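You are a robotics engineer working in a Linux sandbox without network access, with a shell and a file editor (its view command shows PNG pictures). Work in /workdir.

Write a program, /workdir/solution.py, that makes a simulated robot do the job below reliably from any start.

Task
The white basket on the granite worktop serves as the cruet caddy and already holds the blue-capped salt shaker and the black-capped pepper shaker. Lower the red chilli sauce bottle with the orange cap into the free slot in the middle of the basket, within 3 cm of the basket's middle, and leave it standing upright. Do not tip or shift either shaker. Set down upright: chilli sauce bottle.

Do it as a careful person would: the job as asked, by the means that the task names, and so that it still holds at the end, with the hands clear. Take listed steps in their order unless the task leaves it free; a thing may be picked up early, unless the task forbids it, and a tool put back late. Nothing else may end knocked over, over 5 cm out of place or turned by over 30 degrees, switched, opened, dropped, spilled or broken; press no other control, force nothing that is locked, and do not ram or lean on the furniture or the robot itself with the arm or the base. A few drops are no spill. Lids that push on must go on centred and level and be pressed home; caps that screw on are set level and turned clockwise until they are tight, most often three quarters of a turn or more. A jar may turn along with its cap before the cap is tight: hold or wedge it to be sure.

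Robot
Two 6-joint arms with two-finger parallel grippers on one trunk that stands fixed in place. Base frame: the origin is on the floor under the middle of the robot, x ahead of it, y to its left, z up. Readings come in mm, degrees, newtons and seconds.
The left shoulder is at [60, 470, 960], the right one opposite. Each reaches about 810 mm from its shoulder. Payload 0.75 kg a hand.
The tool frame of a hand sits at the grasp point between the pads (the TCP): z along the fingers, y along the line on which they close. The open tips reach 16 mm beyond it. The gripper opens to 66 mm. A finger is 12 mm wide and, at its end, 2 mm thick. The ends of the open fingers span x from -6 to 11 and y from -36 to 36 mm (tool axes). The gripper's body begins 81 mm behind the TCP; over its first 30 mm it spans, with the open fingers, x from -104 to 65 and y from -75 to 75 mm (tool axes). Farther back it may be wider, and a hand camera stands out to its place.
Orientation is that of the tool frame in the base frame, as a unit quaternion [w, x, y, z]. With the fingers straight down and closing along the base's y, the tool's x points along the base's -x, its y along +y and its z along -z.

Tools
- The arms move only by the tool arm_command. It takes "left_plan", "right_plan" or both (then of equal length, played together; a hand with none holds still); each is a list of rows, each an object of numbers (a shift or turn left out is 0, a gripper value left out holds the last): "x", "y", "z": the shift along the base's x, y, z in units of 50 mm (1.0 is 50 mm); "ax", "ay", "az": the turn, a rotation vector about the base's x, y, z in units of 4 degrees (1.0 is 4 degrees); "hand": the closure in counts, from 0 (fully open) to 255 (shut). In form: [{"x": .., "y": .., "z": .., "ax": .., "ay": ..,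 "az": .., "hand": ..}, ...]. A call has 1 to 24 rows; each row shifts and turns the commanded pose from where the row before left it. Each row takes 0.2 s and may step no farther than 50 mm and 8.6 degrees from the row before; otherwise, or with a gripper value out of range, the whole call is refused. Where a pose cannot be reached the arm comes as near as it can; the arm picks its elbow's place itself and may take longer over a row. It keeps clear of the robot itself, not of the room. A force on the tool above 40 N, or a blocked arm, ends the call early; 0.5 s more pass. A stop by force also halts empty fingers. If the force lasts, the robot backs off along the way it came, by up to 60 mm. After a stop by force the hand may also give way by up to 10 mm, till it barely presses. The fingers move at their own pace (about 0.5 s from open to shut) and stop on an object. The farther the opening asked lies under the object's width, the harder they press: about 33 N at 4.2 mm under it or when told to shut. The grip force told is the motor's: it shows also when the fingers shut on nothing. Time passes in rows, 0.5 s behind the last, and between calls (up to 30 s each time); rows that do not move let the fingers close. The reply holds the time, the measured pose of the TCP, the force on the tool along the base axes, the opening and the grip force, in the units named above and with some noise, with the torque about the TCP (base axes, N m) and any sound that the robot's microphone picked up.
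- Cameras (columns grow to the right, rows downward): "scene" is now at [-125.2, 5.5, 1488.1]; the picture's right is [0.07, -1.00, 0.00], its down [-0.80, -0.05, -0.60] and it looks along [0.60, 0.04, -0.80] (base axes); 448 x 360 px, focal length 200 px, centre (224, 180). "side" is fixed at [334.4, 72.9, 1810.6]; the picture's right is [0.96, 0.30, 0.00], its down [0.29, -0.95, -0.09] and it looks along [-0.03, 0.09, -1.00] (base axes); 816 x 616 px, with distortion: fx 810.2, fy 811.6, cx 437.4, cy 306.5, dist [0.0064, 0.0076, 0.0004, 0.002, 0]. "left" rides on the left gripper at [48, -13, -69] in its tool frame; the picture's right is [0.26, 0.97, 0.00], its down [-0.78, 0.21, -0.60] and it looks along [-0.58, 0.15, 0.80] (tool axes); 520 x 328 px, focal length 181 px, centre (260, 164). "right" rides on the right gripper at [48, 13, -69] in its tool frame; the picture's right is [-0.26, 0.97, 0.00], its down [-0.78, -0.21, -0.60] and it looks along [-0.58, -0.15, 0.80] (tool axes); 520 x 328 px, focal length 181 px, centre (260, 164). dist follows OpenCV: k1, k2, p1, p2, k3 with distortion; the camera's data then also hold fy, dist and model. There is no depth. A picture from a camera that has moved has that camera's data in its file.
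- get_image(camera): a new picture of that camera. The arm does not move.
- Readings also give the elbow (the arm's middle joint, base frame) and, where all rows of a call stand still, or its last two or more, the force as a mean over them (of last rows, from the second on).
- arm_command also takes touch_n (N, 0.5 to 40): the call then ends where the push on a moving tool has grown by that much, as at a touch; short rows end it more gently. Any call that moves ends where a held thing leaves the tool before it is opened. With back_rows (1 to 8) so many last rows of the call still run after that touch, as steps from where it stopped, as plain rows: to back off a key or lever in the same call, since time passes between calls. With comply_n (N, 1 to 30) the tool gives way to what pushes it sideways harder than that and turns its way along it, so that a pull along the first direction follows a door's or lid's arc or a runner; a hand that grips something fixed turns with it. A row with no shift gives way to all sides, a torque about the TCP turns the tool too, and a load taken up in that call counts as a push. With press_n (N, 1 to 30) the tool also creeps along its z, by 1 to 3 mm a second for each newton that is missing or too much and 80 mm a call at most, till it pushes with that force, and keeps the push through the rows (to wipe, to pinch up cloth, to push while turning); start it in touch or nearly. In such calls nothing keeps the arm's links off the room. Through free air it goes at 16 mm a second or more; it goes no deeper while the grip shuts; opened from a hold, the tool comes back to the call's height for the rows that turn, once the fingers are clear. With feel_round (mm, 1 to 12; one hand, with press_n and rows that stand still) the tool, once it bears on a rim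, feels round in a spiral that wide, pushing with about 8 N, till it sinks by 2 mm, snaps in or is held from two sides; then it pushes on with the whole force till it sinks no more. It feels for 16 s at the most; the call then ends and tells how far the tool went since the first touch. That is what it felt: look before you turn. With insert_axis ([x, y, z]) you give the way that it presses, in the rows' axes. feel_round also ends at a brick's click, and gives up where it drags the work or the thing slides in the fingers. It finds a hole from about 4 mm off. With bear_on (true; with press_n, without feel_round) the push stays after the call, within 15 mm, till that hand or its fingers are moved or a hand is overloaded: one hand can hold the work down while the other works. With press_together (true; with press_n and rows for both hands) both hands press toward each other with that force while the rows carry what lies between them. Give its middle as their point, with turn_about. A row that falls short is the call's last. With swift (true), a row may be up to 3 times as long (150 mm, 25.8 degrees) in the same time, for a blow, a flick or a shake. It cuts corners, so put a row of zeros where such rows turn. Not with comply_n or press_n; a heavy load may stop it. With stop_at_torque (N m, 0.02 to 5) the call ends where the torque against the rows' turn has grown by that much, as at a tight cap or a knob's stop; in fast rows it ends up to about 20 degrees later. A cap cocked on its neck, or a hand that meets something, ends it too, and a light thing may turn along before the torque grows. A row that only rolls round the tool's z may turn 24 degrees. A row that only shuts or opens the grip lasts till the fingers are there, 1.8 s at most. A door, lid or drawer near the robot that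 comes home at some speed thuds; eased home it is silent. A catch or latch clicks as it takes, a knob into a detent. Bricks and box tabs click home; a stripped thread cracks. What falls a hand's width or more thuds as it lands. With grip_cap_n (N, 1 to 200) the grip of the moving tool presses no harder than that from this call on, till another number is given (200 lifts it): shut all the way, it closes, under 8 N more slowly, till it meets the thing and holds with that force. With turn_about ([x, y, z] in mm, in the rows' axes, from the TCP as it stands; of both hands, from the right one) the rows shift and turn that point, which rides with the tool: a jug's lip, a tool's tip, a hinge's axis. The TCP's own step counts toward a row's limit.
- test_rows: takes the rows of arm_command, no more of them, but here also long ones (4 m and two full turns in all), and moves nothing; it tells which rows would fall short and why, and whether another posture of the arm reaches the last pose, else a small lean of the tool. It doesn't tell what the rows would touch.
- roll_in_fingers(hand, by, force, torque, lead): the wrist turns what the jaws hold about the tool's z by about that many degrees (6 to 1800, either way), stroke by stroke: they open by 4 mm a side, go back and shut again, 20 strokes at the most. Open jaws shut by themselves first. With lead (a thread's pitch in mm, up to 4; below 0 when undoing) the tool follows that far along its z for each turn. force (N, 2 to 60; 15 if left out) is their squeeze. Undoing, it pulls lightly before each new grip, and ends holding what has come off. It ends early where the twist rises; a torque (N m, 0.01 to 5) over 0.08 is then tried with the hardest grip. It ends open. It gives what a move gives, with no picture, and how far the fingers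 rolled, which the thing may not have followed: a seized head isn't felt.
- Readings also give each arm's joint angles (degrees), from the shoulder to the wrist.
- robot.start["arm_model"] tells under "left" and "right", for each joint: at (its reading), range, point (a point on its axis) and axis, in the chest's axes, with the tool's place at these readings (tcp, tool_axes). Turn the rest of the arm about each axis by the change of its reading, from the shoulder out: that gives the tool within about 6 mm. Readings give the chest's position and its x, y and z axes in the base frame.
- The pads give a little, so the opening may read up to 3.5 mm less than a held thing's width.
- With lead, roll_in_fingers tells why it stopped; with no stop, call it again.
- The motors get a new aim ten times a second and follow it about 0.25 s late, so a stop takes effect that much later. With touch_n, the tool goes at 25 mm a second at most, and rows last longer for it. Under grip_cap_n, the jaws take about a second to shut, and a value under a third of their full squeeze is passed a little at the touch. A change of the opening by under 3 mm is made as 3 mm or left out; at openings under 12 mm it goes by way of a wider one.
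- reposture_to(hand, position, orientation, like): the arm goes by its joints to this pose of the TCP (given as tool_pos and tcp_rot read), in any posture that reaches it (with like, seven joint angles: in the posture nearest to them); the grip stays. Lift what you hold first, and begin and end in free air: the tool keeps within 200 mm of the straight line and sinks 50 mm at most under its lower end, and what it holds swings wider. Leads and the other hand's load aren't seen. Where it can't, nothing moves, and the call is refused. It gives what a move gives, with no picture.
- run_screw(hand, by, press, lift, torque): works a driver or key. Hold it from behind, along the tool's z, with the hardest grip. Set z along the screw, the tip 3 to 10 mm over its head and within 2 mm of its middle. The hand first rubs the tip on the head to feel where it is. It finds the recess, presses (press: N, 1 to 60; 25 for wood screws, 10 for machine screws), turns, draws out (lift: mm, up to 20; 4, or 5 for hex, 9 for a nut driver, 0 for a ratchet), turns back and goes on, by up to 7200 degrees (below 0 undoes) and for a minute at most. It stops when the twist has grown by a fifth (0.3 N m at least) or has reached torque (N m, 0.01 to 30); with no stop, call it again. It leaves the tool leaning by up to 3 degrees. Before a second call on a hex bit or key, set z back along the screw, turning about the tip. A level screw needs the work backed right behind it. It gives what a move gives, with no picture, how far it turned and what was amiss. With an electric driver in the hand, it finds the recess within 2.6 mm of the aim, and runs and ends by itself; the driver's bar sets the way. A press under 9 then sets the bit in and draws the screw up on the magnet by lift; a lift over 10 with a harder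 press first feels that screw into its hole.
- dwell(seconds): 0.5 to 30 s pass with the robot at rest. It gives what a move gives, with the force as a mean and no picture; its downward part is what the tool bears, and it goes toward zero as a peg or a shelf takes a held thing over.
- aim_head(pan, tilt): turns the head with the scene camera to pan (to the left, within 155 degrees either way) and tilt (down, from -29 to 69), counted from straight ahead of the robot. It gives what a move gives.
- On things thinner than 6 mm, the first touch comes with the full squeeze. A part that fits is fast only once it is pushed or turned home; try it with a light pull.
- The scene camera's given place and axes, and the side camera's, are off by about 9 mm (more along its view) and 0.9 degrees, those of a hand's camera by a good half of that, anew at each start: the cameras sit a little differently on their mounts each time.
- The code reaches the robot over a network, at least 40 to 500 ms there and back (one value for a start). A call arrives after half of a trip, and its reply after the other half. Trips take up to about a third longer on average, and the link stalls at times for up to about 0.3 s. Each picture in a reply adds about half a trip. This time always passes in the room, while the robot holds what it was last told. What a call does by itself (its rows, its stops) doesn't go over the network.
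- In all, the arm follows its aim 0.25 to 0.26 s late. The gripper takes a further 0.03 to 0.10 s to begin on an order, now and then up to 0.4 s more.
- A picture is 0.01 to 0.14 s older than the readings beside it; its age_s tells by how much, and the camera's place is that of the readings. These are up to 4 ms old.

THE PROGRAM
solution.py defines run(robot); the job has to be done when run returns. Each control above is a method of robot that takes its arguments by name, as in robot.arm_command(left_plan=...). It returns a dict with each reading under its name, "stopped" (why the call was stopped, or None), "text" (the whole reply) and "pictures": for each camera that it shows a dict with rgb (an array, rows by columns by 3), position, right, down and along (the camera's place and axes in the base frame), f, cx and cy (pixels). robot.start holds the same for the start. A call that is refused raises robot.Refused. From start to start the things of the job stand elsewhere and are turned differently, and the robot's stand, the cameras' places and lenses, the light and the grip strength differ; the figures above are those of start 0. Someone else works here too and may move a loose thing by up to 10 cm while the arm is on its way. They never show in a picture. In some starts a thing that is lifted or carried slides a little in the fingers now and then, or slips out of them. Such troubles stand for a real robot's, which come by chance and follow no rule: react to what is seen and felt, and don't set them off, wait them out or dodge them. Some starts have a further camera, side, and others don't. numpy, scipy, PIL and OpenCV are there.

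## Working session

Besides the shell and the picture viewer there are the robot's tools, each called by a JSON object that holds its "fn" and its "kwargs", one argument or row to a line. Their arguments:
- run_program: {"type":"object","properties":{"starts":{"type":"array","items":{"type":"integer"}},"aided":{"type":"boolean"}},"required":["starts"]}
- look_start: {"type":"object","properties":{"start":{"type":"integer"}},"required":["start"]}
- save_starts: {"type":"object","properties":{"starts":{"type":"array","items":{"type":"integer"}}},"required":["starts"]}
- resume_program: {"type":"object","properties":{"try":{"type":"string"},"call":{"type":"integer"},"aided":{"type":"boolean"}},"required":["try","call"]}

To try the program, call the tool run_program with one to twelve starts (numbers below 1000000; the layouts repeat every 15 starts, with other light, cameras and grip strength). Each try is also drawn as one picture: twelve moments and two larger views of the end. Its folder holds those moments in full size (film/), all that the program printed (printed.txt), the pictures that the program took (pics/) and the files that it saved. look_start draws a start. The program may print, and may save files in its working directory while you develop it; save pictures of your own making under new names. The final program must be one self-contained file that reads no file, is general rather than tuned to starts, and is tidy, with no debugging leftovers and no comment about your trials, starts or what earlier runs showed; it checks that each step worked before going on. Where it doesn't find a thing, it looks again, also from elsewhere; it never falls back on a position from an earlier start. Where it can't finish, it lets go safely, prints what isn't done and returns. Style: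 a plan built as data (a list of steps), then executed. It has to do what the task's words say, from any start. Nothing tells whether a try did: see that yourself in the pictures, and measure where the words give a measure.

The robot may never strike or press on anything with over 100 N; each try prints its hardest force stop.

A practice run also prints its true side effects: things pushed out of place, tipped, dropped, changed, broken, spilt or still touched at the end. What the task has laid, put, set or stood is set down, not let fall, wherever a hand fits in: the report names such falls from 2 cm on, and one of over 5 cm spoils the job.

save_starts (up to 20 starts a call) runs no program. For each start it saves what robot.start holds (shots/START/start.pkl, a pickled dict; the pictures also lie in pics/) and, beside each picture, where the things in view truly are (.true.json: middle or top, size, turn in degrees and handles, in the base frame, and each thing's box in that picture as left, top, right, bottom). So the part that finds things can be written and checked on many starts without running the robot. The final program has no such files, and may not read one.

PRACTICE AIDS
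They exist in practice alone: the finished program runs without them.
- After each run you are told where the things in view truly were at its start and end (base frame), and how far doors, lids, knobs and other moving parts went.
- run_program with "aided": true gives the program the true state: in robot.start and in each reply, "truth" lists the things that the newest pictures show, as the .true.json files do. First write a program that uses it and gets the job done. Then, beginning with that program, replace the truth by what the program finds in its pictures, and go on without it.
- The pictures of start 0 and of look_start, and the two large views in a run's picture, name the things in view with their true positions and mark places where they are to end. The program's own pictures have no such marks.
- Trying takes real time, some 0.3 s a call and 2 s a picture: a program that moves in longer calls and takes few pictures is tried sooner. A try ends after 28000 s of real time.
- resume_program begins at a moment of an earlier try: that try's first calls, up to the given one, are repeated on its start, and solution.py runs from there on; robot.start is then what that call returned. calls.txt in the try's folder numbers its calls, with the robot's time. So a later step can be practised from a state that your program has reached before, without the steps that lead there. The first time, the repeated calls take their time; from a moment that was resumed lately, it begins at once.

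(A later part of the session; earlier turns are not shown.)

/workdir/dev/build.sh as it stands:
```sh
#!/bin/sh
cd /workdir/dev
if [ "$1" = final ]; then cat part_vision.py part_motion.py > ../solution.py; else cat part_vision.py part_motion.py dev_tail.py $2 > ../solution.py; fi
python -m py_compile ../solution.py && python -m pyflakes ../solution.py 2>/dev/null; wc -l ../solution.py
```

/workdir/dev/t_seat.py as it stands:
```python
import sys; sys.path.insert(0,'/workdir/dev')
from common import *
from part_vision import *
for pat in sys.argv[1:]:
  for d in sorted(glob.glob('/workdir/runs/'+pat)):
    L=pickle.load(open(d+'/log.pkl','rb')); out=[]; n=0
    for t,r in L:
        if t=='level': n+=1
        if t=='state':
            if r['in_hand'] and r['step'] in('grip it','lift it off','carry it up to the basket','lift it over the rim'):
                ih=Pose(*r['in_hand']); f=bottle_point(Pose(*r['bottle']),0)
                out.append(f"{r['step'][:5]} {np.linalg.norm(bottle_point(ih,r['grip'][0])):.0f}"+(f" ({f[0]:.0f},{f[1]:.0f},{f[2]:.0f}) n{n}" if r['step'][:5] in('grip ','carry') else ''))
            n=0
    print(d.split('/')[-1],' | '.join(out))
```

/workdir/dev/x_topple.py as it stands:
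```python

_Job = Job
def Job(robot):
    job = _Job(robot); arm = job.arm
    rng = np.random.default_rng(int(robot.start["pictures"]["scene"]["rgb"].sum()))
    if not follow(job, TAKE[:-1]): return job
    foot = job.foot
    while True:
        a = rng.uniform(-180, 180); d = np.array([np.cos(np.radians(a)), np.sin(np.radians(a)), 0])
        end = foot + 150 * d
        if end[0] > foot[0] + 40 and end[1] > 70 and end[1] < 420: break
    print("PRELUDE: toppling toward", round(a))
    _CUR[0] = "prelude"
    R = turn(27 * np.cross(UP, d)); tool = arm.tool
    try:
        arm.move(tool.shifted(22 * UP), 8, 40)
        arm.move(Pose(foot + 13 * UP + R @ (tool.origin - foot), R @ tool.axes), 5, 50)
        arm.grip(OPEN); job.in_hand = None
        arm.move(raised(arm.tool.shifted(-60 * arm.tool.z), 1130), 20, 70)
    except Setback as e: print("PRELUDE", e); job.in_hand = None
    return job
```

{"fn": "run_program", "kwargs": {
  "starts": [159,116,105,150,161,162,163,164,165,166]
}}

```text
start 159: the program ran to its end; ended at 52 s after 49 calls; force stops 0; side effects: none; picture: runs/018_start159/film.png
truly, at the start (base frame, mm): chilli sauce bottle middle [416.0, 157.0, 964.0], turned 54.0 degrees; white basket top [548.0, 195.0, 884.0], turned -90.0 degrees; salt shaker middle [548.0, 270.0, 932.0], turned -90.0 degrees; pepper shaker middle [548.0, 120.0, 932.0], turned -90.0 degrees; yellow plate middle [480.0, -420.0, 895.0], turned -90.0 degrees; salt flip cap middle [546.0, 270.0, 982.0], turned to -0.0 degrees (shut 0.0, open 125.0); lemon reamer middle [480.0, -615.0, 915.0], turned -90.0 degrees; lid middle [416.0, 157.0, 1043.0], turned 54.0 degrees; steel scourer middle [375.0, -685.0, 896.0], turned -90.0 degrees;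 white basket middle [548.0, 195.0, 925.0], turned -90.0 degrees; pepper flip cap middle [546.0, 120.0, 982.0], turned to -0.0 degrees (shut 0.0, open 125.0); lid middle [745.0, 495.0, 1102.0], turned -95.0 degrees; yellow cup middle [420.0, -795.0, 905.0], turned -90.0 degrees; plate stand middle [720.0, -520.0, 948.0], turned -90.0 degrees; patterned plate middle [754.0, -520.0, 1003.0], turned -90.0 degrees; oats jar middle [745.0, 495.0, 996.0], turned -95.0 degrees
truly, at the end (base frame, mm): chilli sauce bottle middle [546.0, 202.0, 968.0], turned 65.0 degrees; white basket top [548.0, 195.0, 884.0], turned -90.0 degrees; salt shaker middle [548.0, 270.0, 932.0], turned -90.0 degrees; pepper shaker middle [548.0, 120.0, 932.0], turned -90.0 degrees; yellow plate middle [480.0, -420.0, 895.0], turned -90.0 degrees; lemon reamer middle [480.0, -615.0, 915.0], turned -90.0 degrees; steel scourer middle [375.0, -685.0, 896.0], turned -90.0 degrees; lid middle [546.0, 202.0, 1047.0], turned 65.0 degrees; salt flip cap middle [546.0, 270.0, 982.0], turned to -0.0 degrees (shut 0.0, open 125.0); yellow cup middle [420.0, -795.0, 905.0], turned -90.0 degrees; plate stand middle [720.0, -520.0, 948.0], turned -90.0 degrees; patterned plate middle [754.0, -520.0, 1003.0], turned -90.0 degrees; tap spout middle [668.0, -239.0, 968.0], turned to 0.0 degrees (shut -25.0, open 20.0); tap lever middle [740.0, -330.0, 997.0], turned to -0.0 degrees (shut 0.0, open 28.0); white basket middle [548.0, 195.0, 925.0], turned -90.0 degrees; pepper flip cap middle [546.0, 120.0, 982.0], turned to -0.0 degrees (shut 0.0, open 125.0)
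truly, parts that move: salt flip cap turns from 0 (shut) to 125 (open) degrees: -0 at the start, -0 to -0 on the way, -0 at the end; pepper flip cap turns from 0 (shut) to 125 (open) degrees: -0 at the start, -0 to -0 on the way, -0 at the end; tap spout turns from -25 (shut) to 20 (open) degrees: 0 at the start, 0 to 0 on the way, 0 at the end; tap lever turns from 0 (shut) to 28 (open) degrees: -0 at the start, -0 to -0 on the way, -0 at the end
The bottle stands upright between the shakers, 5 mm from the basket's middle.

start 116: the program ran to its end; ended at 65 s after 54 calls; force stops 0; side effects: none; picture: runs/018_start116/film.png
truly, at the start (base frame, mm): chilli sauce bottle middle [495.0, 64.0, 964.0], turned 66.0 degrees; white basket top [639.0, 221.0, 884.0], turned -90.0 degrees; salt shaker middle [639.0, 296.0, 932.0], turned -90.0 degrees; pepper shaker middle [639.0, 146.0, 932.0], turned -90.0 degrees; lid middle [495.0, 64.0, 1043.0], turned 66.0 degrees; salt flip cap middle [637.0, 296.0, 982.0], turned to -0.0 degrees (shut 0.0, open 125.0); pepper flip cap middle [637.0, 146.0, 982.0], turned to -0.0 degrees (shut 0.0, open 125.0); white basket middle [639.0, 221.0, 925.0], turned -90.0 degrees; lid middle [745.0, 445.0, 1102.0], turned -95.0 degrees; oats jar middle [745.0, 445.0, 996.0], turned -95.0 degrees
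truly, at the end (base frame, mm): chilli sauce bottle middle [646.0, 224.0, 968.0], turned 86.0 degrees; white basket top [639.0, 221.0, 884.0], turned -90.0 degrees; salt shaker middle [639.0, 296.0, 932.0], turned -90.0 degrees; pepper shaker middle [639.0, 146.0, 932.0], turned -90.0 degrees; yellow plate middle [480.0, -470.0, 895.0], turned -90.0 degrees; lemon reamer middle [480.0, -665.0, 915.0], turned -90.0 degrees; tap spout middle [668.0, -289.0, 968.0], turned to 0.0 degrees (shut -25.0, open 20.0); steel scourer middle [375.0, -735.0, 896.0], turned -90.0 degrees; salt flip cap middle [637.0, 296.0, 982.0], turned to -0.0 degrees (shut 0.0, open 125.0); lid middle [646.0, 224.0, 1047.0], turned 86.0 degrees; tap lever middle [740.0, -380.0, 997.0], turned to -0.0 degrees (shut 0.0, open 28.0)
truly, parts that move: salt flip cap turns from 0 (shut) to 125 (open) degrees: -0 at the start, -0 to -0 on the way, -0 at the end; pepper flip cap turns from 0 (shut) to 125 (open) degrees: -0 at the start, -0 to -0 on the way, -0 at the end; tap spout turns from -25 (shut) to 20 (open) degrees: 0 at the start, 0 to 0 on the way, 0 at the end; tap lever turns from 0 (shut) to 28 (open) degrees: -0 at the start, -0 to -0 on the way, -0 at the end; left window catch slides from 0 (shut) to 12 (open) mm: -0 at the start, -0 to -0 on the way, -0 at the end; left sliding window slides from 0 (shut) to 380 (open) mm: 0 at the start, 0 to 0 on the way, 0 at the end; washer water tap turns from 0 (shut) to 90 (open) degrees: 0 at the start, 0 to 0 on the way, 0 at the end
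The bottle stands upright between the shakers, 5 mm from the basket's middle.

start 105: the program ran to its end; ended at 122 s after 98 calls; force stops 0; side effects: none; picture: runs/018_start105/film.png
truly, at the start (base frame, mm): chilli sauce bottle middle [303.0, 102.0, 964.0], turned 86.0 degrees; white basket top [546.0, 195.0, 884.0], turned -90.0 degrees; salt shaker middle [546.0, 270.0, 932.0], turned -90.0 degrees; pepper shaker middle [546.0, 120.0, 932.0], turned -90.0 degrees; yellow plate middle [480.0, -420.0, 895.0], turned -90.0 degrees; lemon reamer middle [480.0, -615.0, 915.0], turned -90.0 degrees; steel scourer middle [375.0, -685.0, 896.0], turned -90.0 degrees; lid middle [303.0, 102.0, 1043.0], turned 86.0 degrees; salt flip cap middle [544.0, 270.0, 982.0], turned to -0.0 degrees (shut 0.0, open 125.0); yellow cup middle [420.0, -795.0, 905.0], turned -90.0 degrees; plate stand middle [720.0, -520.0, 948.0], turned -90.0 degrees; patterned plate middle [754.0, -520.0, 1003.0], turned -90.0 degrees; tap spout middle [668.0, -239.0, 968.0], turned to 0.0 degrees (shut -25.0, open 20.0); pepper flip cap middle [544.0, 120.0, 982.0], turned to -0.0 degrees (shut 0.0, open 125.0); tap lever middle [740.0, -330.0, 997.0], turned to -0.0 degrees (shut 0.0, open 28.0); white basket middle [546.0, 195.0, 925.0], turned -90.0 degrees
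truly, at the end (base frame, mm): chilli sauce bottle middle [542.0, 195.0, 968.0], turned 122.0 degrees; white basket top [546.0, 195.0, 884.0], turned -90.0 degrees; salt shaker middle [546.0, 270.0, 932.0], turned -90.0 degrees; pepper shaker middle [546.0, 120.0, 932.0], turned -90.0 degrees; yellow plate middle [480.0, -420.0, 895.0], turned -90.0 degrees; lemon reamer middle [480.0, -615.0, 915.0], turned -90.0 degrees; steel scourer middle [375.0, -685.0, 896.0], turned -90.0 degrees; salt flip cap middle [544.0, 270.0, 982.0], turned to -0.0 degrees (shut 0.0, open 125.0); lid middle [542.0, 195.0, 1047.0], turned 122.0 degrees; yellow cup middle [420.0, -795.0, 905.0], turned -90.0 degrees; plate stand middle [720.0, -520.0, 948.0], turned -90.0 degrees; patterned plate middle [754.0, -520.0, 1003.0], turned -90.0 degrees; tap spout middle [668.0, -239.0, 968.0], turned to 0.0 degrees (shut -25.0, open 20.0); tap lever middle [740.0, -330.0, 997.0], turned to -0.0 degrees (shut 0.0, open 28.0); white basket middle [546.0, 195.0, 925.0], turned -90.0 degrees; pepper flip cap middle [544.0, 120.0, 982.0], turned to -0.0 degrees (shut 0.0, open 125.0)
truly, parts that move: salt flip cap turns from 0 (shut) to 125 (open) degrees: -0 at the start, -0 to -0 on the way, -0 at the end; tap spout turns from -25 (shut) to 20 (open) degrees: 0 at the start, 0 to 0 on the way, 0 at the end; pepper flip cap turns from 0 (shut) to 125 (open) degrees: -0 at the start, -0 to -0 on the way, -0 at the end; tap lever turns from 0 (shut) to 28 (open) degrees: -0 at the start, -0 to -0 on the way, -0 at the end
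Couldn't carry it up to the basket: stopped in row 8 (left hand): the held thing left the tool; the commanded pose is now the measured one.
Couldn't keep a firm hold: the cap sits 22 mm off the middle of the pads.
The bottle stands upright between the shakers, 3 mm from the basket's middle.

start 150: the program ran to its end; ended at 75 s after 45 calls; force stops 0; side effects: none; picture: runs/018_start150/film.png
truly, at the start (base frame, mm): chilli sauce bottle middle [303.0, 102.0, 964.0], turned 86.0 degrees; white basket top [546.0, 195.0, 884.0], turned -90.0 degrees; salt shaker middle [546.0, 270.0, 932.0], turned -90.0 degrees; pepper shaker middle [546.0, 120.0, 932.0], turned -90.0 degrees; lid middle [303.0, 102.0, 1043.0], turned 86.0 degrees; salt flip cap middle [544.0, 270.0, 982.0], turned to -0.0 degrees (shut 0.0, open 125.0); pepper flip cap middle [544.0, 120.0, 982.0], turned to -0.0 degrees (shut 0.0, open 125.0); white basket middle [546.0, 195.0, 925.0], turned -90.0 degrees; lid middle [745.0, 495.0, 1102.0], turned -95.0 degrees; tap spout middle [668.0, -239.0, 968.0], turned to 0.0 degrees (shut -25.0, open 20.0)
truly, at the end (base frame, mm): chilli sauce bottle middle [548.0, 197.0, 968.0], turned 113.0 degrees; white basket top [546.0, 195.0, 884.0], turned -90.0 degrees; salt shaker middle [546.0, 270.0, 932.0], turned -90.0 degrees; pepper shaker middle [546.0, 120.0, 932.0], turned -90.0 degrees; yellow plate middle [480.0, -420.0, 895.0], turned -90.0 degrees; lemon reamer middle [480.0, -615.0, 915.0], turned -90.0 degrees; salt flip cap middle [544.0, 270.0, 982.0], turned to -0.0 degrees (shut 0.0, open 125.0); lid middle [548.0, 197.0, 1047.0], turned 113.0 degrees; steel scourer middle [375.0, -685.0, 896.0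], turned -90.0 degrees; tap spout middle [668.0, -239.0, 968.0], turned to 0.0 degrees (shut -25.0, open 20.0); white basket middle [546.0, 195.0, 925.0], turned -90.0 degrees; pepper flip cap middle [544.0, 120.0, 982.0], turned to -0.0 degrees (shut 0.0, open 125.0); tap lever middle [740.0, -330.0, 997.0], turned to -0.0 degrees (shut 0.0, open 28.0)
truly, parts that move: salt flip cap turns from 0 (shut) to 125 (open) degrees: -0 at the start, -0 to -0 on the way, -0 at the end; pepper flip cap turns from 0 (shut) to 125 (open) degrees: -0 at the start, -0 to -0 on the way, -0 at the end; tap spout turns from -25 (shut) to 20 (open) degrees: 0 at the start, 0 to 0 on the way, 0 at the end; tap lever turns from 0 (shut) to 28 (open) degrees: -0 at the start, -0 to -0 on the way, -0 at the end
The bottle stands upright between the shakers, 2 mm from the basket's middle.

start 161: the program ran to its end; ended at 61 s after 44 calls; force stops 0; side effects: none; picture: runs/018_start161/film.png
truly, at the start (base frame, mm): chilli sauce bottle middle [495.0, 64.0, 964.0], turned 66.0 degrees; white basket top [639.0, 221.0, 884.0], turned -90.0 degrees; salt shaker middle [639.0, 296.0, 932.0], turned -90.0 degrees; pepper shaker middle [639.0, 146.0, 932.0], turned -90.0 degrees; lid middle [495.0, 64.0, 1043.0], turned 66.0 degrees; salt flip cap middle [637.0, 296.0, 982.0], turned to -0.0 degrees (shut 0.0, open 125.0); pepper flip cap middle [637.0, 146.0, 982.0], turned to -0.0 degrees (shut 0.0, open 125.0); white basket middle [639.0, 221.0, 925.0], turned -90.0 degrees
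truly, at the end (base frame, mm): chilli sauce bottle middle [644.0, 221.0, 968.0], turned 85.0 degrees; white basket top [639.0, 221.0, 884.0], turned -90.0 degrees; salt shaker middle [639.0, 296.0, 932.0], turned -90.0 degrees; pepper shaker middle [639.0, 146.0, 932.0], turned -90.0 degrees; yellow plate middle [480.0, -470.0, 895.0], turned -90.0 degrees; lemon reamer middle [480.0, -665.0, 915.0], turned -90.0 degrees; tap spout middle [668.0, -289.0, 968.0], turned to 0.0 degrees (shut -25.0, open 20.0); steel scourer middle [375.0, -735.0, 896.0], turned -90.0 degrees; salt flip cap middle [637.0, 296.0, 982.0], turned to -0.0 degrees (shut 0.0, open 125.0); lid middle [644.0, 221.0, 1047.0], turned 85.0 degrees; tap lever middle [740.0, -380.0, 997.0], turned to -0.0 degrees (shut 0.0, open 28.0)
truly, parts that move: salt flip cap turns from 0 (shut) to 125 (open) degrees: -0 at the start, -0 to -0 on the way, -0 at the end; pepper flip cap turns from 0 (shut) to 125 (open) degrees: -0 at the start, -0 to -0 on the way, -0 at the end; tap spout turns from -25 (shut) to 20 (open) degrees: 0 at the start, 0 to 0 on the way, 0 at the end; tap lever turns from 0 (shut) to 28 (open) degrees: -0 at the start, -0 to -0 on the way, -0 at the end; left sliding window slides from 0 (shut) to 380 (open) mm: 0 at the start, 0 to 0 on the way, 0 at the end; washer water tap turns from 0 (shut) to 90 (open) degrees: 0 at the start, 0 to 0 on the way, 0 at the end
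The bottle stands upright between the shakers, 3 mm from the basket's middle.

start 162: the program ran to its end; ended at 70 s after 51 calls; force stops 0; side effects: none; picture: runs/018_start162/film.png
truly, at the start (base frame, mm): chilli sauce bottle middle [292.0, 236.0, 964.0], turned -67.0 degrees; white basket top [539.0, 245.0, 884.0], turned -90.0 degrees; salt shaker middle [539.0, 320.0, 932.0], turned -90.0 degrees; pepper shaker middle [539.0, 170.0, 932.0], turned -90.0 degrees; lid middle [292.0, 236.0, 1043.0], turned -67.0 degrees; lemon reamer middle [480.0, -565.0, 915.0], turned -90.0 degrees; yellow plate middle [480.0, -370.0, 895.0], turned -90.0 degrees; steel scourer middle [375.0, -635.0, 896.0], turned -90.0 degrees; salt flip cap middle [537.0, 320.0, 982.0], turned to -0.0 degrees (shut 0.0, open 125.0); pepper flip cap middle [537.0, 170.0, 982.0], turned to -0.0 degrees (shut 0.0, open 125.0); yellow cup middle [420.0, -745.0, 905.0], turned -90.0 degrees; white basket middle [539.0, 245.0, 925.0], turned -90.0 degrees; plate stand middle [720.0, -470.0, 948.0], turned -90.0 degrees; patterned plate middle [754.0, -470.0, 1003.0], turned -90.0 degrees; vinegar bottle middle [565.0, -815.0, 1004.0], turned -110.0 degrees; tap lever middle [740.0, -280.0, 997.0], turned to -0.0 degrees (shut 0.0, open 28.0)
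truly, at the end (base frame, mm): chilli sauce bottle middle [542.0, 243.0, 968.0], turned -48.0 degrees; white basket top [539.0, 245.0, 884.0], turned -90.0 degrees; salt shaker middle [539.0, 320.0, 932.0], turned -90.0 degrees; pepper shaker middle [539.0, 170.0, 932.0], turned -90.0 degrees; lemon reamer middle [480.0, -565.0, 915.0], turned -90.0 degrees; yellow plate middle [480.0, -370.0, 895.0], turned -90.0 degrees; steel scourer middle [375.0, -635.0, 896.0], turned -90.0 degrees; yellow cup middle [420.0, -745.0, 905.0], turned -90.0 degrees; lid middle [542.0, 243.0, 1047.0], turned -48.0 degrees; salt flip cap middle [537.0, 320.0, 982.0], turned to -0.0 degrees (shut 0.0, open 125.0); plate stand middle [720.0, -470.0, 948.0], turned -90.0 degrees; patterned plate middle [754.0, -470.0, 1003.0], turned -90.0 degrees; pepper flip cap middle [537.0, 170.0, 982.0], turned to -0.0 degrees (shut 0.0, open 125.0); vinegar bottle middle [565.0, -815.0, 1004.0], turned -110.0 degrees; tap lever middle [740.0, -280.0, 997.0], turned to -0.0 degrees (shut 0.0, open 28.0); tap spout middle [668.0, -189.0, 968.0], turned to 0.0 degrees (shut -25.0, open 20.0)
truly, parts that move: salt flip cap turns from 0 (shut) to 125 (open) degrees: -0 at the start, -0 to -0 on the way, -0 at the end; pepper flip cap turns from 0 (shut) to 125 (open) degrees: -0 at the start, -0 to -0 on the way, -0 at the end; tap lever turns from 0 (shut) to 28 (open) degrees: -0 at the start, -0 to -0 on the way, -0 at the end; tap spout turns from -25 (shut) to 20 (open) degrees: 0 at the start, 0 to 0 on the way, 0 at the end
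The bottle stands upright between the shakers, 3 mm from the basket's middle.

start 163: the program ran to its end; ended at 56 s after 44 calls; force stops 0; side effects: none; picture: runs/018_start163/film.png
truly, at the start (base frame, mm): chilli sauce bottle middle [385.0, 124.0, 964.0], turned 151.0 degrees; white basket top [496.0, 195.0, 884.0], turned -90.0 degrees; salt shaker middle [496.0, 270.0, 932.0], turned -90.0 degrees; pepper shaker middle [496.0, 120.0, 932.0], turned -90.0 degrees; lid middle [385.0, 124.0, 1043.0], turned 151.0 degrees; salt flip cap middle [494.0, 270.0, 982.0], turned to -0.0 degrees (shut 0.0, open 125.0); pepper flip cap middle [494.0, 120.0, 982.0], turned to -0.0 degrees (shut 0.0, open 125.0); white basket middle [496.0, 195.0, 925.0], turned -90.0 degrees
truly, at the end (base frame, mm): chilli sauce bottle middle [492.0, 195.0, 968.0], turned 165.0 degrees; white basket top [496.0, 195.0, 884.0], turned -90.0 degrees; salt shaker middle [496.0, 270.0, 932.0], turned -90.0 degrees; pepper shaker middle [496.0, 120.0, 932.0], turned -90.0 degrees; yellow plate middle [480.0, -420.0, 895.0], turned -90.0 degrees; salt flip cap middle [494.0, 270.0, 982.0], turned to -0.0 degrees (shut 0.0, open 125.0); lid middle [492.0, 195.0, 1047.0], turned 165.0 degrees; lemon reamer middle [480.0, -615.0, 915.0], turned -90.0 degrees; steel scourer middle [375.0, -685.0, 896.0], turned -90.0 degrees; white basket middle [496.0, 195.0, 925.0], turned -90.0 degrees; tap spout middle [668.0, -239.0, 968.0], turned to 0.0 degrees (shut -25.0, open 20.0); pepper flip cap middle [494.0, 120.0, 982.0], turned to -0.0 degrees (shut 0.0, open 125.0); tap lever middle [740.0, -330.0, 997.0], turned to -0.0 degrees (shut 0.0, open 28.0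); yellow cup middle [420.0, -795.0, 905.0], turned -90.0 degrees; patterned plate middle [754.0, -520.0, 1003.0], turned -90.0 degrees; plate stand middle [720.0, -520.0, 948.0], turned -90.0 degrees
truly, parts that move: salt flip cap turns from 0 (shut) to 125 (open) degrees: -0 at the start, -0 to -0 on the way, -0 at the end; pepper flip cap turns from 0 (shut) to 125 (open) degrees: -0 at the start, -0 to -0 on the way, -0 at the end; tap spout turns from -25 (shut) to 20 (open) degrees: 0 at the start, 0 to 0 on the way, 0 at the end; tap lever turns from 0 (shut) to 28 (open) degrees: -0 at the start, -0 to -0 on the way, -0 at the end
The bottle stands upright between the shakers, 4 mm from the basket's middle.

start 164: the program ran to its end; ended at 55 s after 44 calls; force stops 0; side effects: none; picture: runs/018_start164/film.png
truly, at the start (base frame, mm): chilli sauce bottle middle [336.0, 210.0, 964.0], turned -83.0 degrees; white basket top [528.0, 145.0, 884.0], turned -90.0 degrees; salt shaker middle [528.0, 220.0, 932.0], turned -90.0 degrees; pepper shaker middle [528.0, 70.0, 932.0], turned -90.0 degrees; lid middle [336.0, 210.0, 1043.0], turned -83.0 degrees; yellow plate middle [480.0, -470.0, 895.0], turned -90.0 degrees; salt flip cap middle [526.0, 220.0, 982.0], turned to -0.0 degrees (shut 0.0, open 125.0); lemon reamer middle [480.0, -665.0, 915.0], turned -90.0 degrees; white basket middle [528.0, 145.0, 925.0], turned -90.0 degrees; steel scourer middle [375.0, -735.0, 896.0], turned -90.0 degrees; pepper flip cap middle [526.0, 70.0, 982.0], turned to -0.0 degrees (shut 0.0, open 125.0); tap spout middle [668.0, -289.0, 968.0], turned to 0.0 degrees (shut -25.0, open 20.0); tap lever middle [740.0, -380.0, 997.0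], turned to -0.0 degrees (shut 0.0, open 28.0); plate stand middle [720.0, -570.0, 948.0], turned -90.0 degrees; patterned plate middle [754.0, -570.0, 1003.0], turned -90.0 degrees; yellow cup middle [420.0, -845.0, 905.0], turned -90.0 degrees
truly, at the end (base frame, mm): chilli sauce bottle middle [533.0, 147.0, 968.0], turned -74.0 degrees; white basket top [528.0, 145.0, 884.0], turned -90.0 degrees; salt shaker middle [528.0, 220.0, 932.0], turned -90.0 degrees; pepper shaker middle [528.0, 70.0, 932.0], turned -90.0 degrees; yellow plate middle [480.0, -470.0, 895.0], turned -90.0 degrees; lemon reamer middle [480.0, -665.0, 915.0], turned -90.0 degrees; steel scourer middle [375.0, -735.0, 896.0], turned -90.0 degrees; tap spout middle [668.0, -289.0, 968.0], turned to 0.0 degrees (shut -25.0, open 20.0); tap lever middle [740.0, -380.0, 997.0], turned to -0.0 degrees (shut 0.0, open 28.0); salt flip cap middle [526.0, 220.0, 982.0], turned to -0.0 degrees (shut 0.0, open 125.0); plate stand middle [720.0, -570.0, 948.0], turned -90.0 degrees; patterned plate middle [754.0, -570.0, 1003.0], turned -90.0 degrees; lid middle [533.0, 147.0, 1047.0], turned -74.0 degrees; yellow cup middle [420.0, -845.0, 905.0], turned -90.0 degrees; white basket middle [528.0, 145.0, 925.0], turned -90.0 degrees
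truly, parts that move: salt flip cap turns from 0 (shut) to 125 (open) degrees: -0 at the start, -0 to -0 on the way, -0 at the end; pepper flip cap turns from 0 (shut) to 125 (open) degrees: -0 at the start, -0 to -0 on the way, -0 at the end; tap spout turns from -25 (shut) to 20 (open) degrees: 0 at the start, 0 to 0 on the way, 0 at the end; tap lever turns from 0 (shut) to 28 (open) degrees: -0 at the start, -0 to -0 on the way, -0 at the end
The bottle stands upright between the shakers, 3 mm from the basket's middle.

start 165: the program ran to its end; ended at 60 s after 51 calls; force stops 0; side effects: none; picture: runs/018_start165/film.png
truly, at the start (base frame, mm): chilli sauce bottle middle [303.0, 102.0, 964.0], turned 86.0 degrees; white basket top [546.0, 195.0, 884.0], turned -90.0 degrees; salt shaker middle [546.0, 270.0, 932.0], turned -90.0 degrees; pepper shaker middle [546.0, 120.0, 932.0], turned -90.0 degrees; yellow plate middle [480.0, -420.0, 895.0], turned -90.0 degrees; lemon reamer middle [480.0, -615.0, 915.0], turned -90.0 degrees; lid middle [303.0, 102.0, 1043.0], turned 86.0 degrees; steel scourer middle [375.0, -685.0, 896.0], turned -90.0 degrees; salt flip cap middle [544.0, 270.0, 982.0], turned to -0.0 degrees (shut 0.0, open 125.0); yellow cup middle [420.0, -795.0, 905.0], turned -90.0 degrees; plate stand middle [720.0, -520.0, 948.0], turned -90.0 degrees; patterned plate middle [754.0, -520.0, 1003.0], turned -90.0 degrees; tap spout middle [668.0, -239.0, 968.0], turned to 0.0 degrees (shut -25.0, open 20.0); pepper flip cap middle [544.0, 120.0, 982.0], turned to -0.0 degrees (shut 0.0, open 125.0); tap lever middle [740.0, -330.0, 997.0], turned to -0.0 degrees (shut 0.0, open 28.0); white basket middle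 [546.0, 195.0, 925.0], turned -90.0 degrees
truly, at the end (base frame, mm): chilli sauce bottle middle [543.0, 194.0, 968.0], turned 114.0 degrees; white basket top [546.0, 195.0, 884.0], turned -90.0 degrees; salt shaker middle [546.0, 270.0, 932.0], turned -90.0 degrees; pepper shaker middle [546.0, 120.0, 932.0], turned -90.0 degrees; yellow plate middle [480.0, -420.0, 895.0], turned -90.0 degrees; lemon reamer middle [480.0, -615.0, 915.0], turned -90.0 degrees; steel scourer middle [375.0, -685.0, 896.0], turned -90.0 degrees; salt flip cap middle [544.0, 270.0, 982.0], turned to -0.0 degrees (shut 0.0, open 125.0); lid middle [543.0, 194.0, 1047.0], turned 114.0 degrees; yellow cup middle [420.0, -795.0, 905.0], turned -90.0 degrees; plate stand middle [720.0, -520.0, 948.0], turned -90.0 degrees; patterned plate middle [754.0, -520.0, 1003.0], turned -90.0 degrees; tap spout middle [668.0, -239.0, 968.0], turned to 0.0 degrees (shut -25.0, open 20.0); tap lever middle [740.0, -330.0, 997.0], turned to -0.0 degrees (shut 0.0, open 28.0); white basket middle [546.0, 195.0, 925.0], turned -90.0 degrees; pepper flip cap middle [544.0, 120.0, 982.0], turned to -0.0 degrees (shut 0.0, open 125.0)
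truly, parts that move: salt flip cap turns from 0 (shut) to 125 (open) degrees: -0 at the start, -0 to -0 on the way, -0 at the end; tap spout turns from -25 (shut) to 20 (open) degrees: 0 at the start, 0 to 0 on the way, 0 at the end; pepper flip cap turns from 0 (shut) to 125 (open) degrees: -0 at the start, -0 to -0 on the way, -0 at the end; tap lever turns from 0 (shut) to 28 (open) degrees: -0 at the start, -0 to -0 on the way, -0 at the end
The bottle stands upright between the shakers, 2 mm from the basket's middle.

start 166: the program ran to its end; ended at 64 s after 46 calls; force stops 0; side effects: none; picture: runs/018_start166/film.png
truly, at the start (base frame, mm): chilli sauce bottle middle [392.0, 198.0, 964.0], turned 59.0 degrees; white basket top [563.0, 145.0, 884.0], turned -90.0 degrees; salt shaker middle [563.0, 220.0, 932.0], turned -90.0 degrees; pepper shaker middle [563.0, 70.0, 932.0], turned -90.0 degrees; lid middle [392.0, 198.0, 1043.0], turned 59.0 degrees; pepper flip cap middle [561.0, 70.0, 982.0], turned to -0.0 degrees (shut 0.0, open 125.0); salt flip cap middle [561.0, 220.0, 982.0], turned to -0.0 degrees (shut 0.0, open 125.0); white basket middle [563.0, 145.0, 925.0], turned -90.0 degrees
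truly, at the end (base frame, mm): chilli sauce bottle middle [562.0, 146.0, 968.0], turned 67.0 degrees; white basket top [563.0, 145.0, 884.0], turned -90.0 degrees; salt shaker middle [563.0, 220.0, 932.0], turned -90.0 degrees; pepper shaker middle [563.0, 70.0, 932.0], turned -90.0 degrees; yellow plate middle [530.0, -470.0, 895.0], turned -90.0 degrees; salt flip cap middle [561.0, 220.0, 982.0], turned to -0.0 degrees (shut 0.0, open 125.0); lid middle [562.0, 146.0, 1047.0], turned 67.0 degrees; lemon reamer middle [530.0, -665.0, 915.0], turned -90.0 degrees; steel scourer middle [425.0, -735.0, 896.0], turned -90.0 degrees; tap spout middle [718.0, -289.0, 968.0], turned to 0.0 degrees (shut -25.0, open 20.0)
truly, parts that move: pepper flip cap turns from 0 (shut) to 125 (open) degrees: -0 at the start, -0 to -0 on the way, -0 at the end; salt flip cap turns from 0 (shut) to 125 (open) degrees: -0 at the start, -0 to -0 on the way, -0 at the end; tap spout turns from -25 (shut) to 20 (open) degrees: 0 at the start, 0 to 0 on the way, 0 at the end
The bottle stands upright between the shakers, 3 mm from the basket's middle.
```

```bash
cd /workdir/dev; python t_seat.py '018*'; python show2.py 018_start105 | sed -n 8,36p; ./build.sh dev x_topple.py
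```

```text
018_start105 grip  2 (307,100,880) n0 | lift  2 | carry 2 (386,158,924) n1 | grip  4 (355,115,880) n0 | lift  22 | grip  3 (354,118,880) n0 | lift  4 | carry 4 (427,192,921) n1 | lift  4
018_start116 grip  1 (484,53,880) n0 | lift  2 | carry 2 (488,52,911) n1 | lift  2
018_start150 grip  2 (303,100,880) n0 | lift  1 | carry 1 (412,195,925) n1 | lift  1
018_start159 grip  1 (419,156,880) n0 | lift  1 | carry 1 (423,187,923) n1 | lift  2
018_start161 grip  1 (484,51,880) n0 | lift  1 | carry 1 (482,52,909) n1 | lift  1
018_start162 grip  2 (288,234,880) n0 | lift  2 | carry 2 (410,235,925) n1 | lift  2
018_start163 grip  3 (383,122,880) n0 | lift  3 | carry 3 (365,186,928) n1 | lift  3
018_start164 grip  4 (339,208,880) n0 | lift  4 | carry 2 (398,145,923) n1 | lift  3
018_start165 grip  3 (306,98,880) n0 | lift  3 | carry 3 (415,195,916) n1 | lift  3
018_start166 grip  1 (400,206,881) n0 | lift  0 | carry 1 (436,150,928) n1 | lift  0
grip it        ok  t  17 op 28 foot [307, 100, 880] lean 0 q567 [0, 22, 0] inh [1, 1, 1] c1.68
lift it off    ok  t  20 op 28 foot [308, 100, 911] lean 1 q567 [0, 30, 0] inh [1, 1, 1] c1.65
      rows 14 [121.  98.   4.] -> [383, 160, 1086] F [1, -2, 2] stopped in row 8 (left hand): the held thing left the tool; 
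carry it up to BAD t  23 op  0 foot [386, 158, 924] lean 1 q567 [0, 30, 0] inh [1, 1, 1] l1.54
let go         ok  t  25 op 66 foot [306, 100, 880] lean 0 q567 [0, 30, 0]
withdraw the h ok  t  27 op 66 foot [306, 100, 880] lean 0 q567 [0, 44, 0]
clear the view ok  t  30 op 66 foot [306, 100, 880] lean 0 q567 [2, 67, -1]
find the bottl ok  t  31 op 66 foot [364, 122, 880] lean 0 q567 [2, 67, -1] r1.76 r1.50 r1.47 r1.30
   grip 161.0 pitch [0.5, -0.58, -0.64] roll 0 basket [569, 213]
look at the bo ok  t  35 op 66 foot [356, 113, 880] lean 0 q567 [0, 56, 0] c1.78
come close to  ok  t  38 op 66 foot [357, 114, 880] lean 0 q567 [0, 33, 0] c1.71
put the finger ok  t  42 op 66 foot [357, 115, 880] lean 0 q567 [0, 25, 0] c1.70
grip it        ok  t  44 op 28 foot [355, 115, 880] lean 0 q567 [0, 25, 0] inh [3, 1, -1] c1.65
lift it off    ok  t  47 op 28 foot [365, 108, 892] lean 4 q567 [-1, 31, 1] inh [18, 1, 12] c1.62
keep a firm ho BAD t  47 op 28 foot [365, 108, 892] lean 4 q567 [-1, 31, 1] inh [18, 1, 12]
stand the bott ok  t  53 op 28 foot [358, 114, 881] lean 1 q567 [0, 31, 1] inh [19, 0, 10] c1.57 c1.57 c1.54 c1.67
let go         ok  t  56 op 66 foot [358, 114, 881] lean 1 q567 [0, 31, 1]
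withdraw the h ok  t  58 op 66 foot [358, 114, 881] lean 1 q567 [0, 44, 0]
clear the view ok  t  62 op 66 foot [358, 114, 881] lean 1 q567 [2, 67, -2]
find the bottl ok  t  63 op 66 foot [360, 125, 880] lean 0 q567 [2, 67, -2] r1.80 r1.66 r1.43 r1.18
   grip 161.0 pitch [0.5, -0.58, -0.64] roll 0 basket [570, 213]
look at the bo ok  t  67 op 66 foot [355, 115, 880] lean 0 q567 [0, 56, 1] c1.79
come close to  ok  t  69 op 66 foot [355, 116, 880] lean 0 q567 [0, 34, 0] c1.74
put the finger ok  t  75 op 66 foot [353, 119, 880] lean 0 q567 [0, 26, 1] c1.71 c1.71
grip it        ok  t  77 op 27 foot [354, 118, 880] lean 0 q567 [0, 25, 2] inh [-1, 1, -3] c1.67
lift it off    ok  t  80 op 27 foot [355, 118, 913] lean 0 q567 [0, 33, 1] inh [0, 1, -3] c1.65
carry it up to ok  t  84 op 27 foot [427, 192, 921] lean 1 q567 [-1, 33, 2] inh [0, 1, -4] l1.36 c1.71
lift it over t ok  t  86 op 27 foot [431, 191, 1021] lean 1 q567 [0, 52, 0] inh [0, 1, -4] c1.73
carry it over  ok  t  90 op 27 foot [563, 204, 1010] lean 0 q567 [0, 59, 1] inh [0, 1, -4] c1.77
1172 ../solution.py
```

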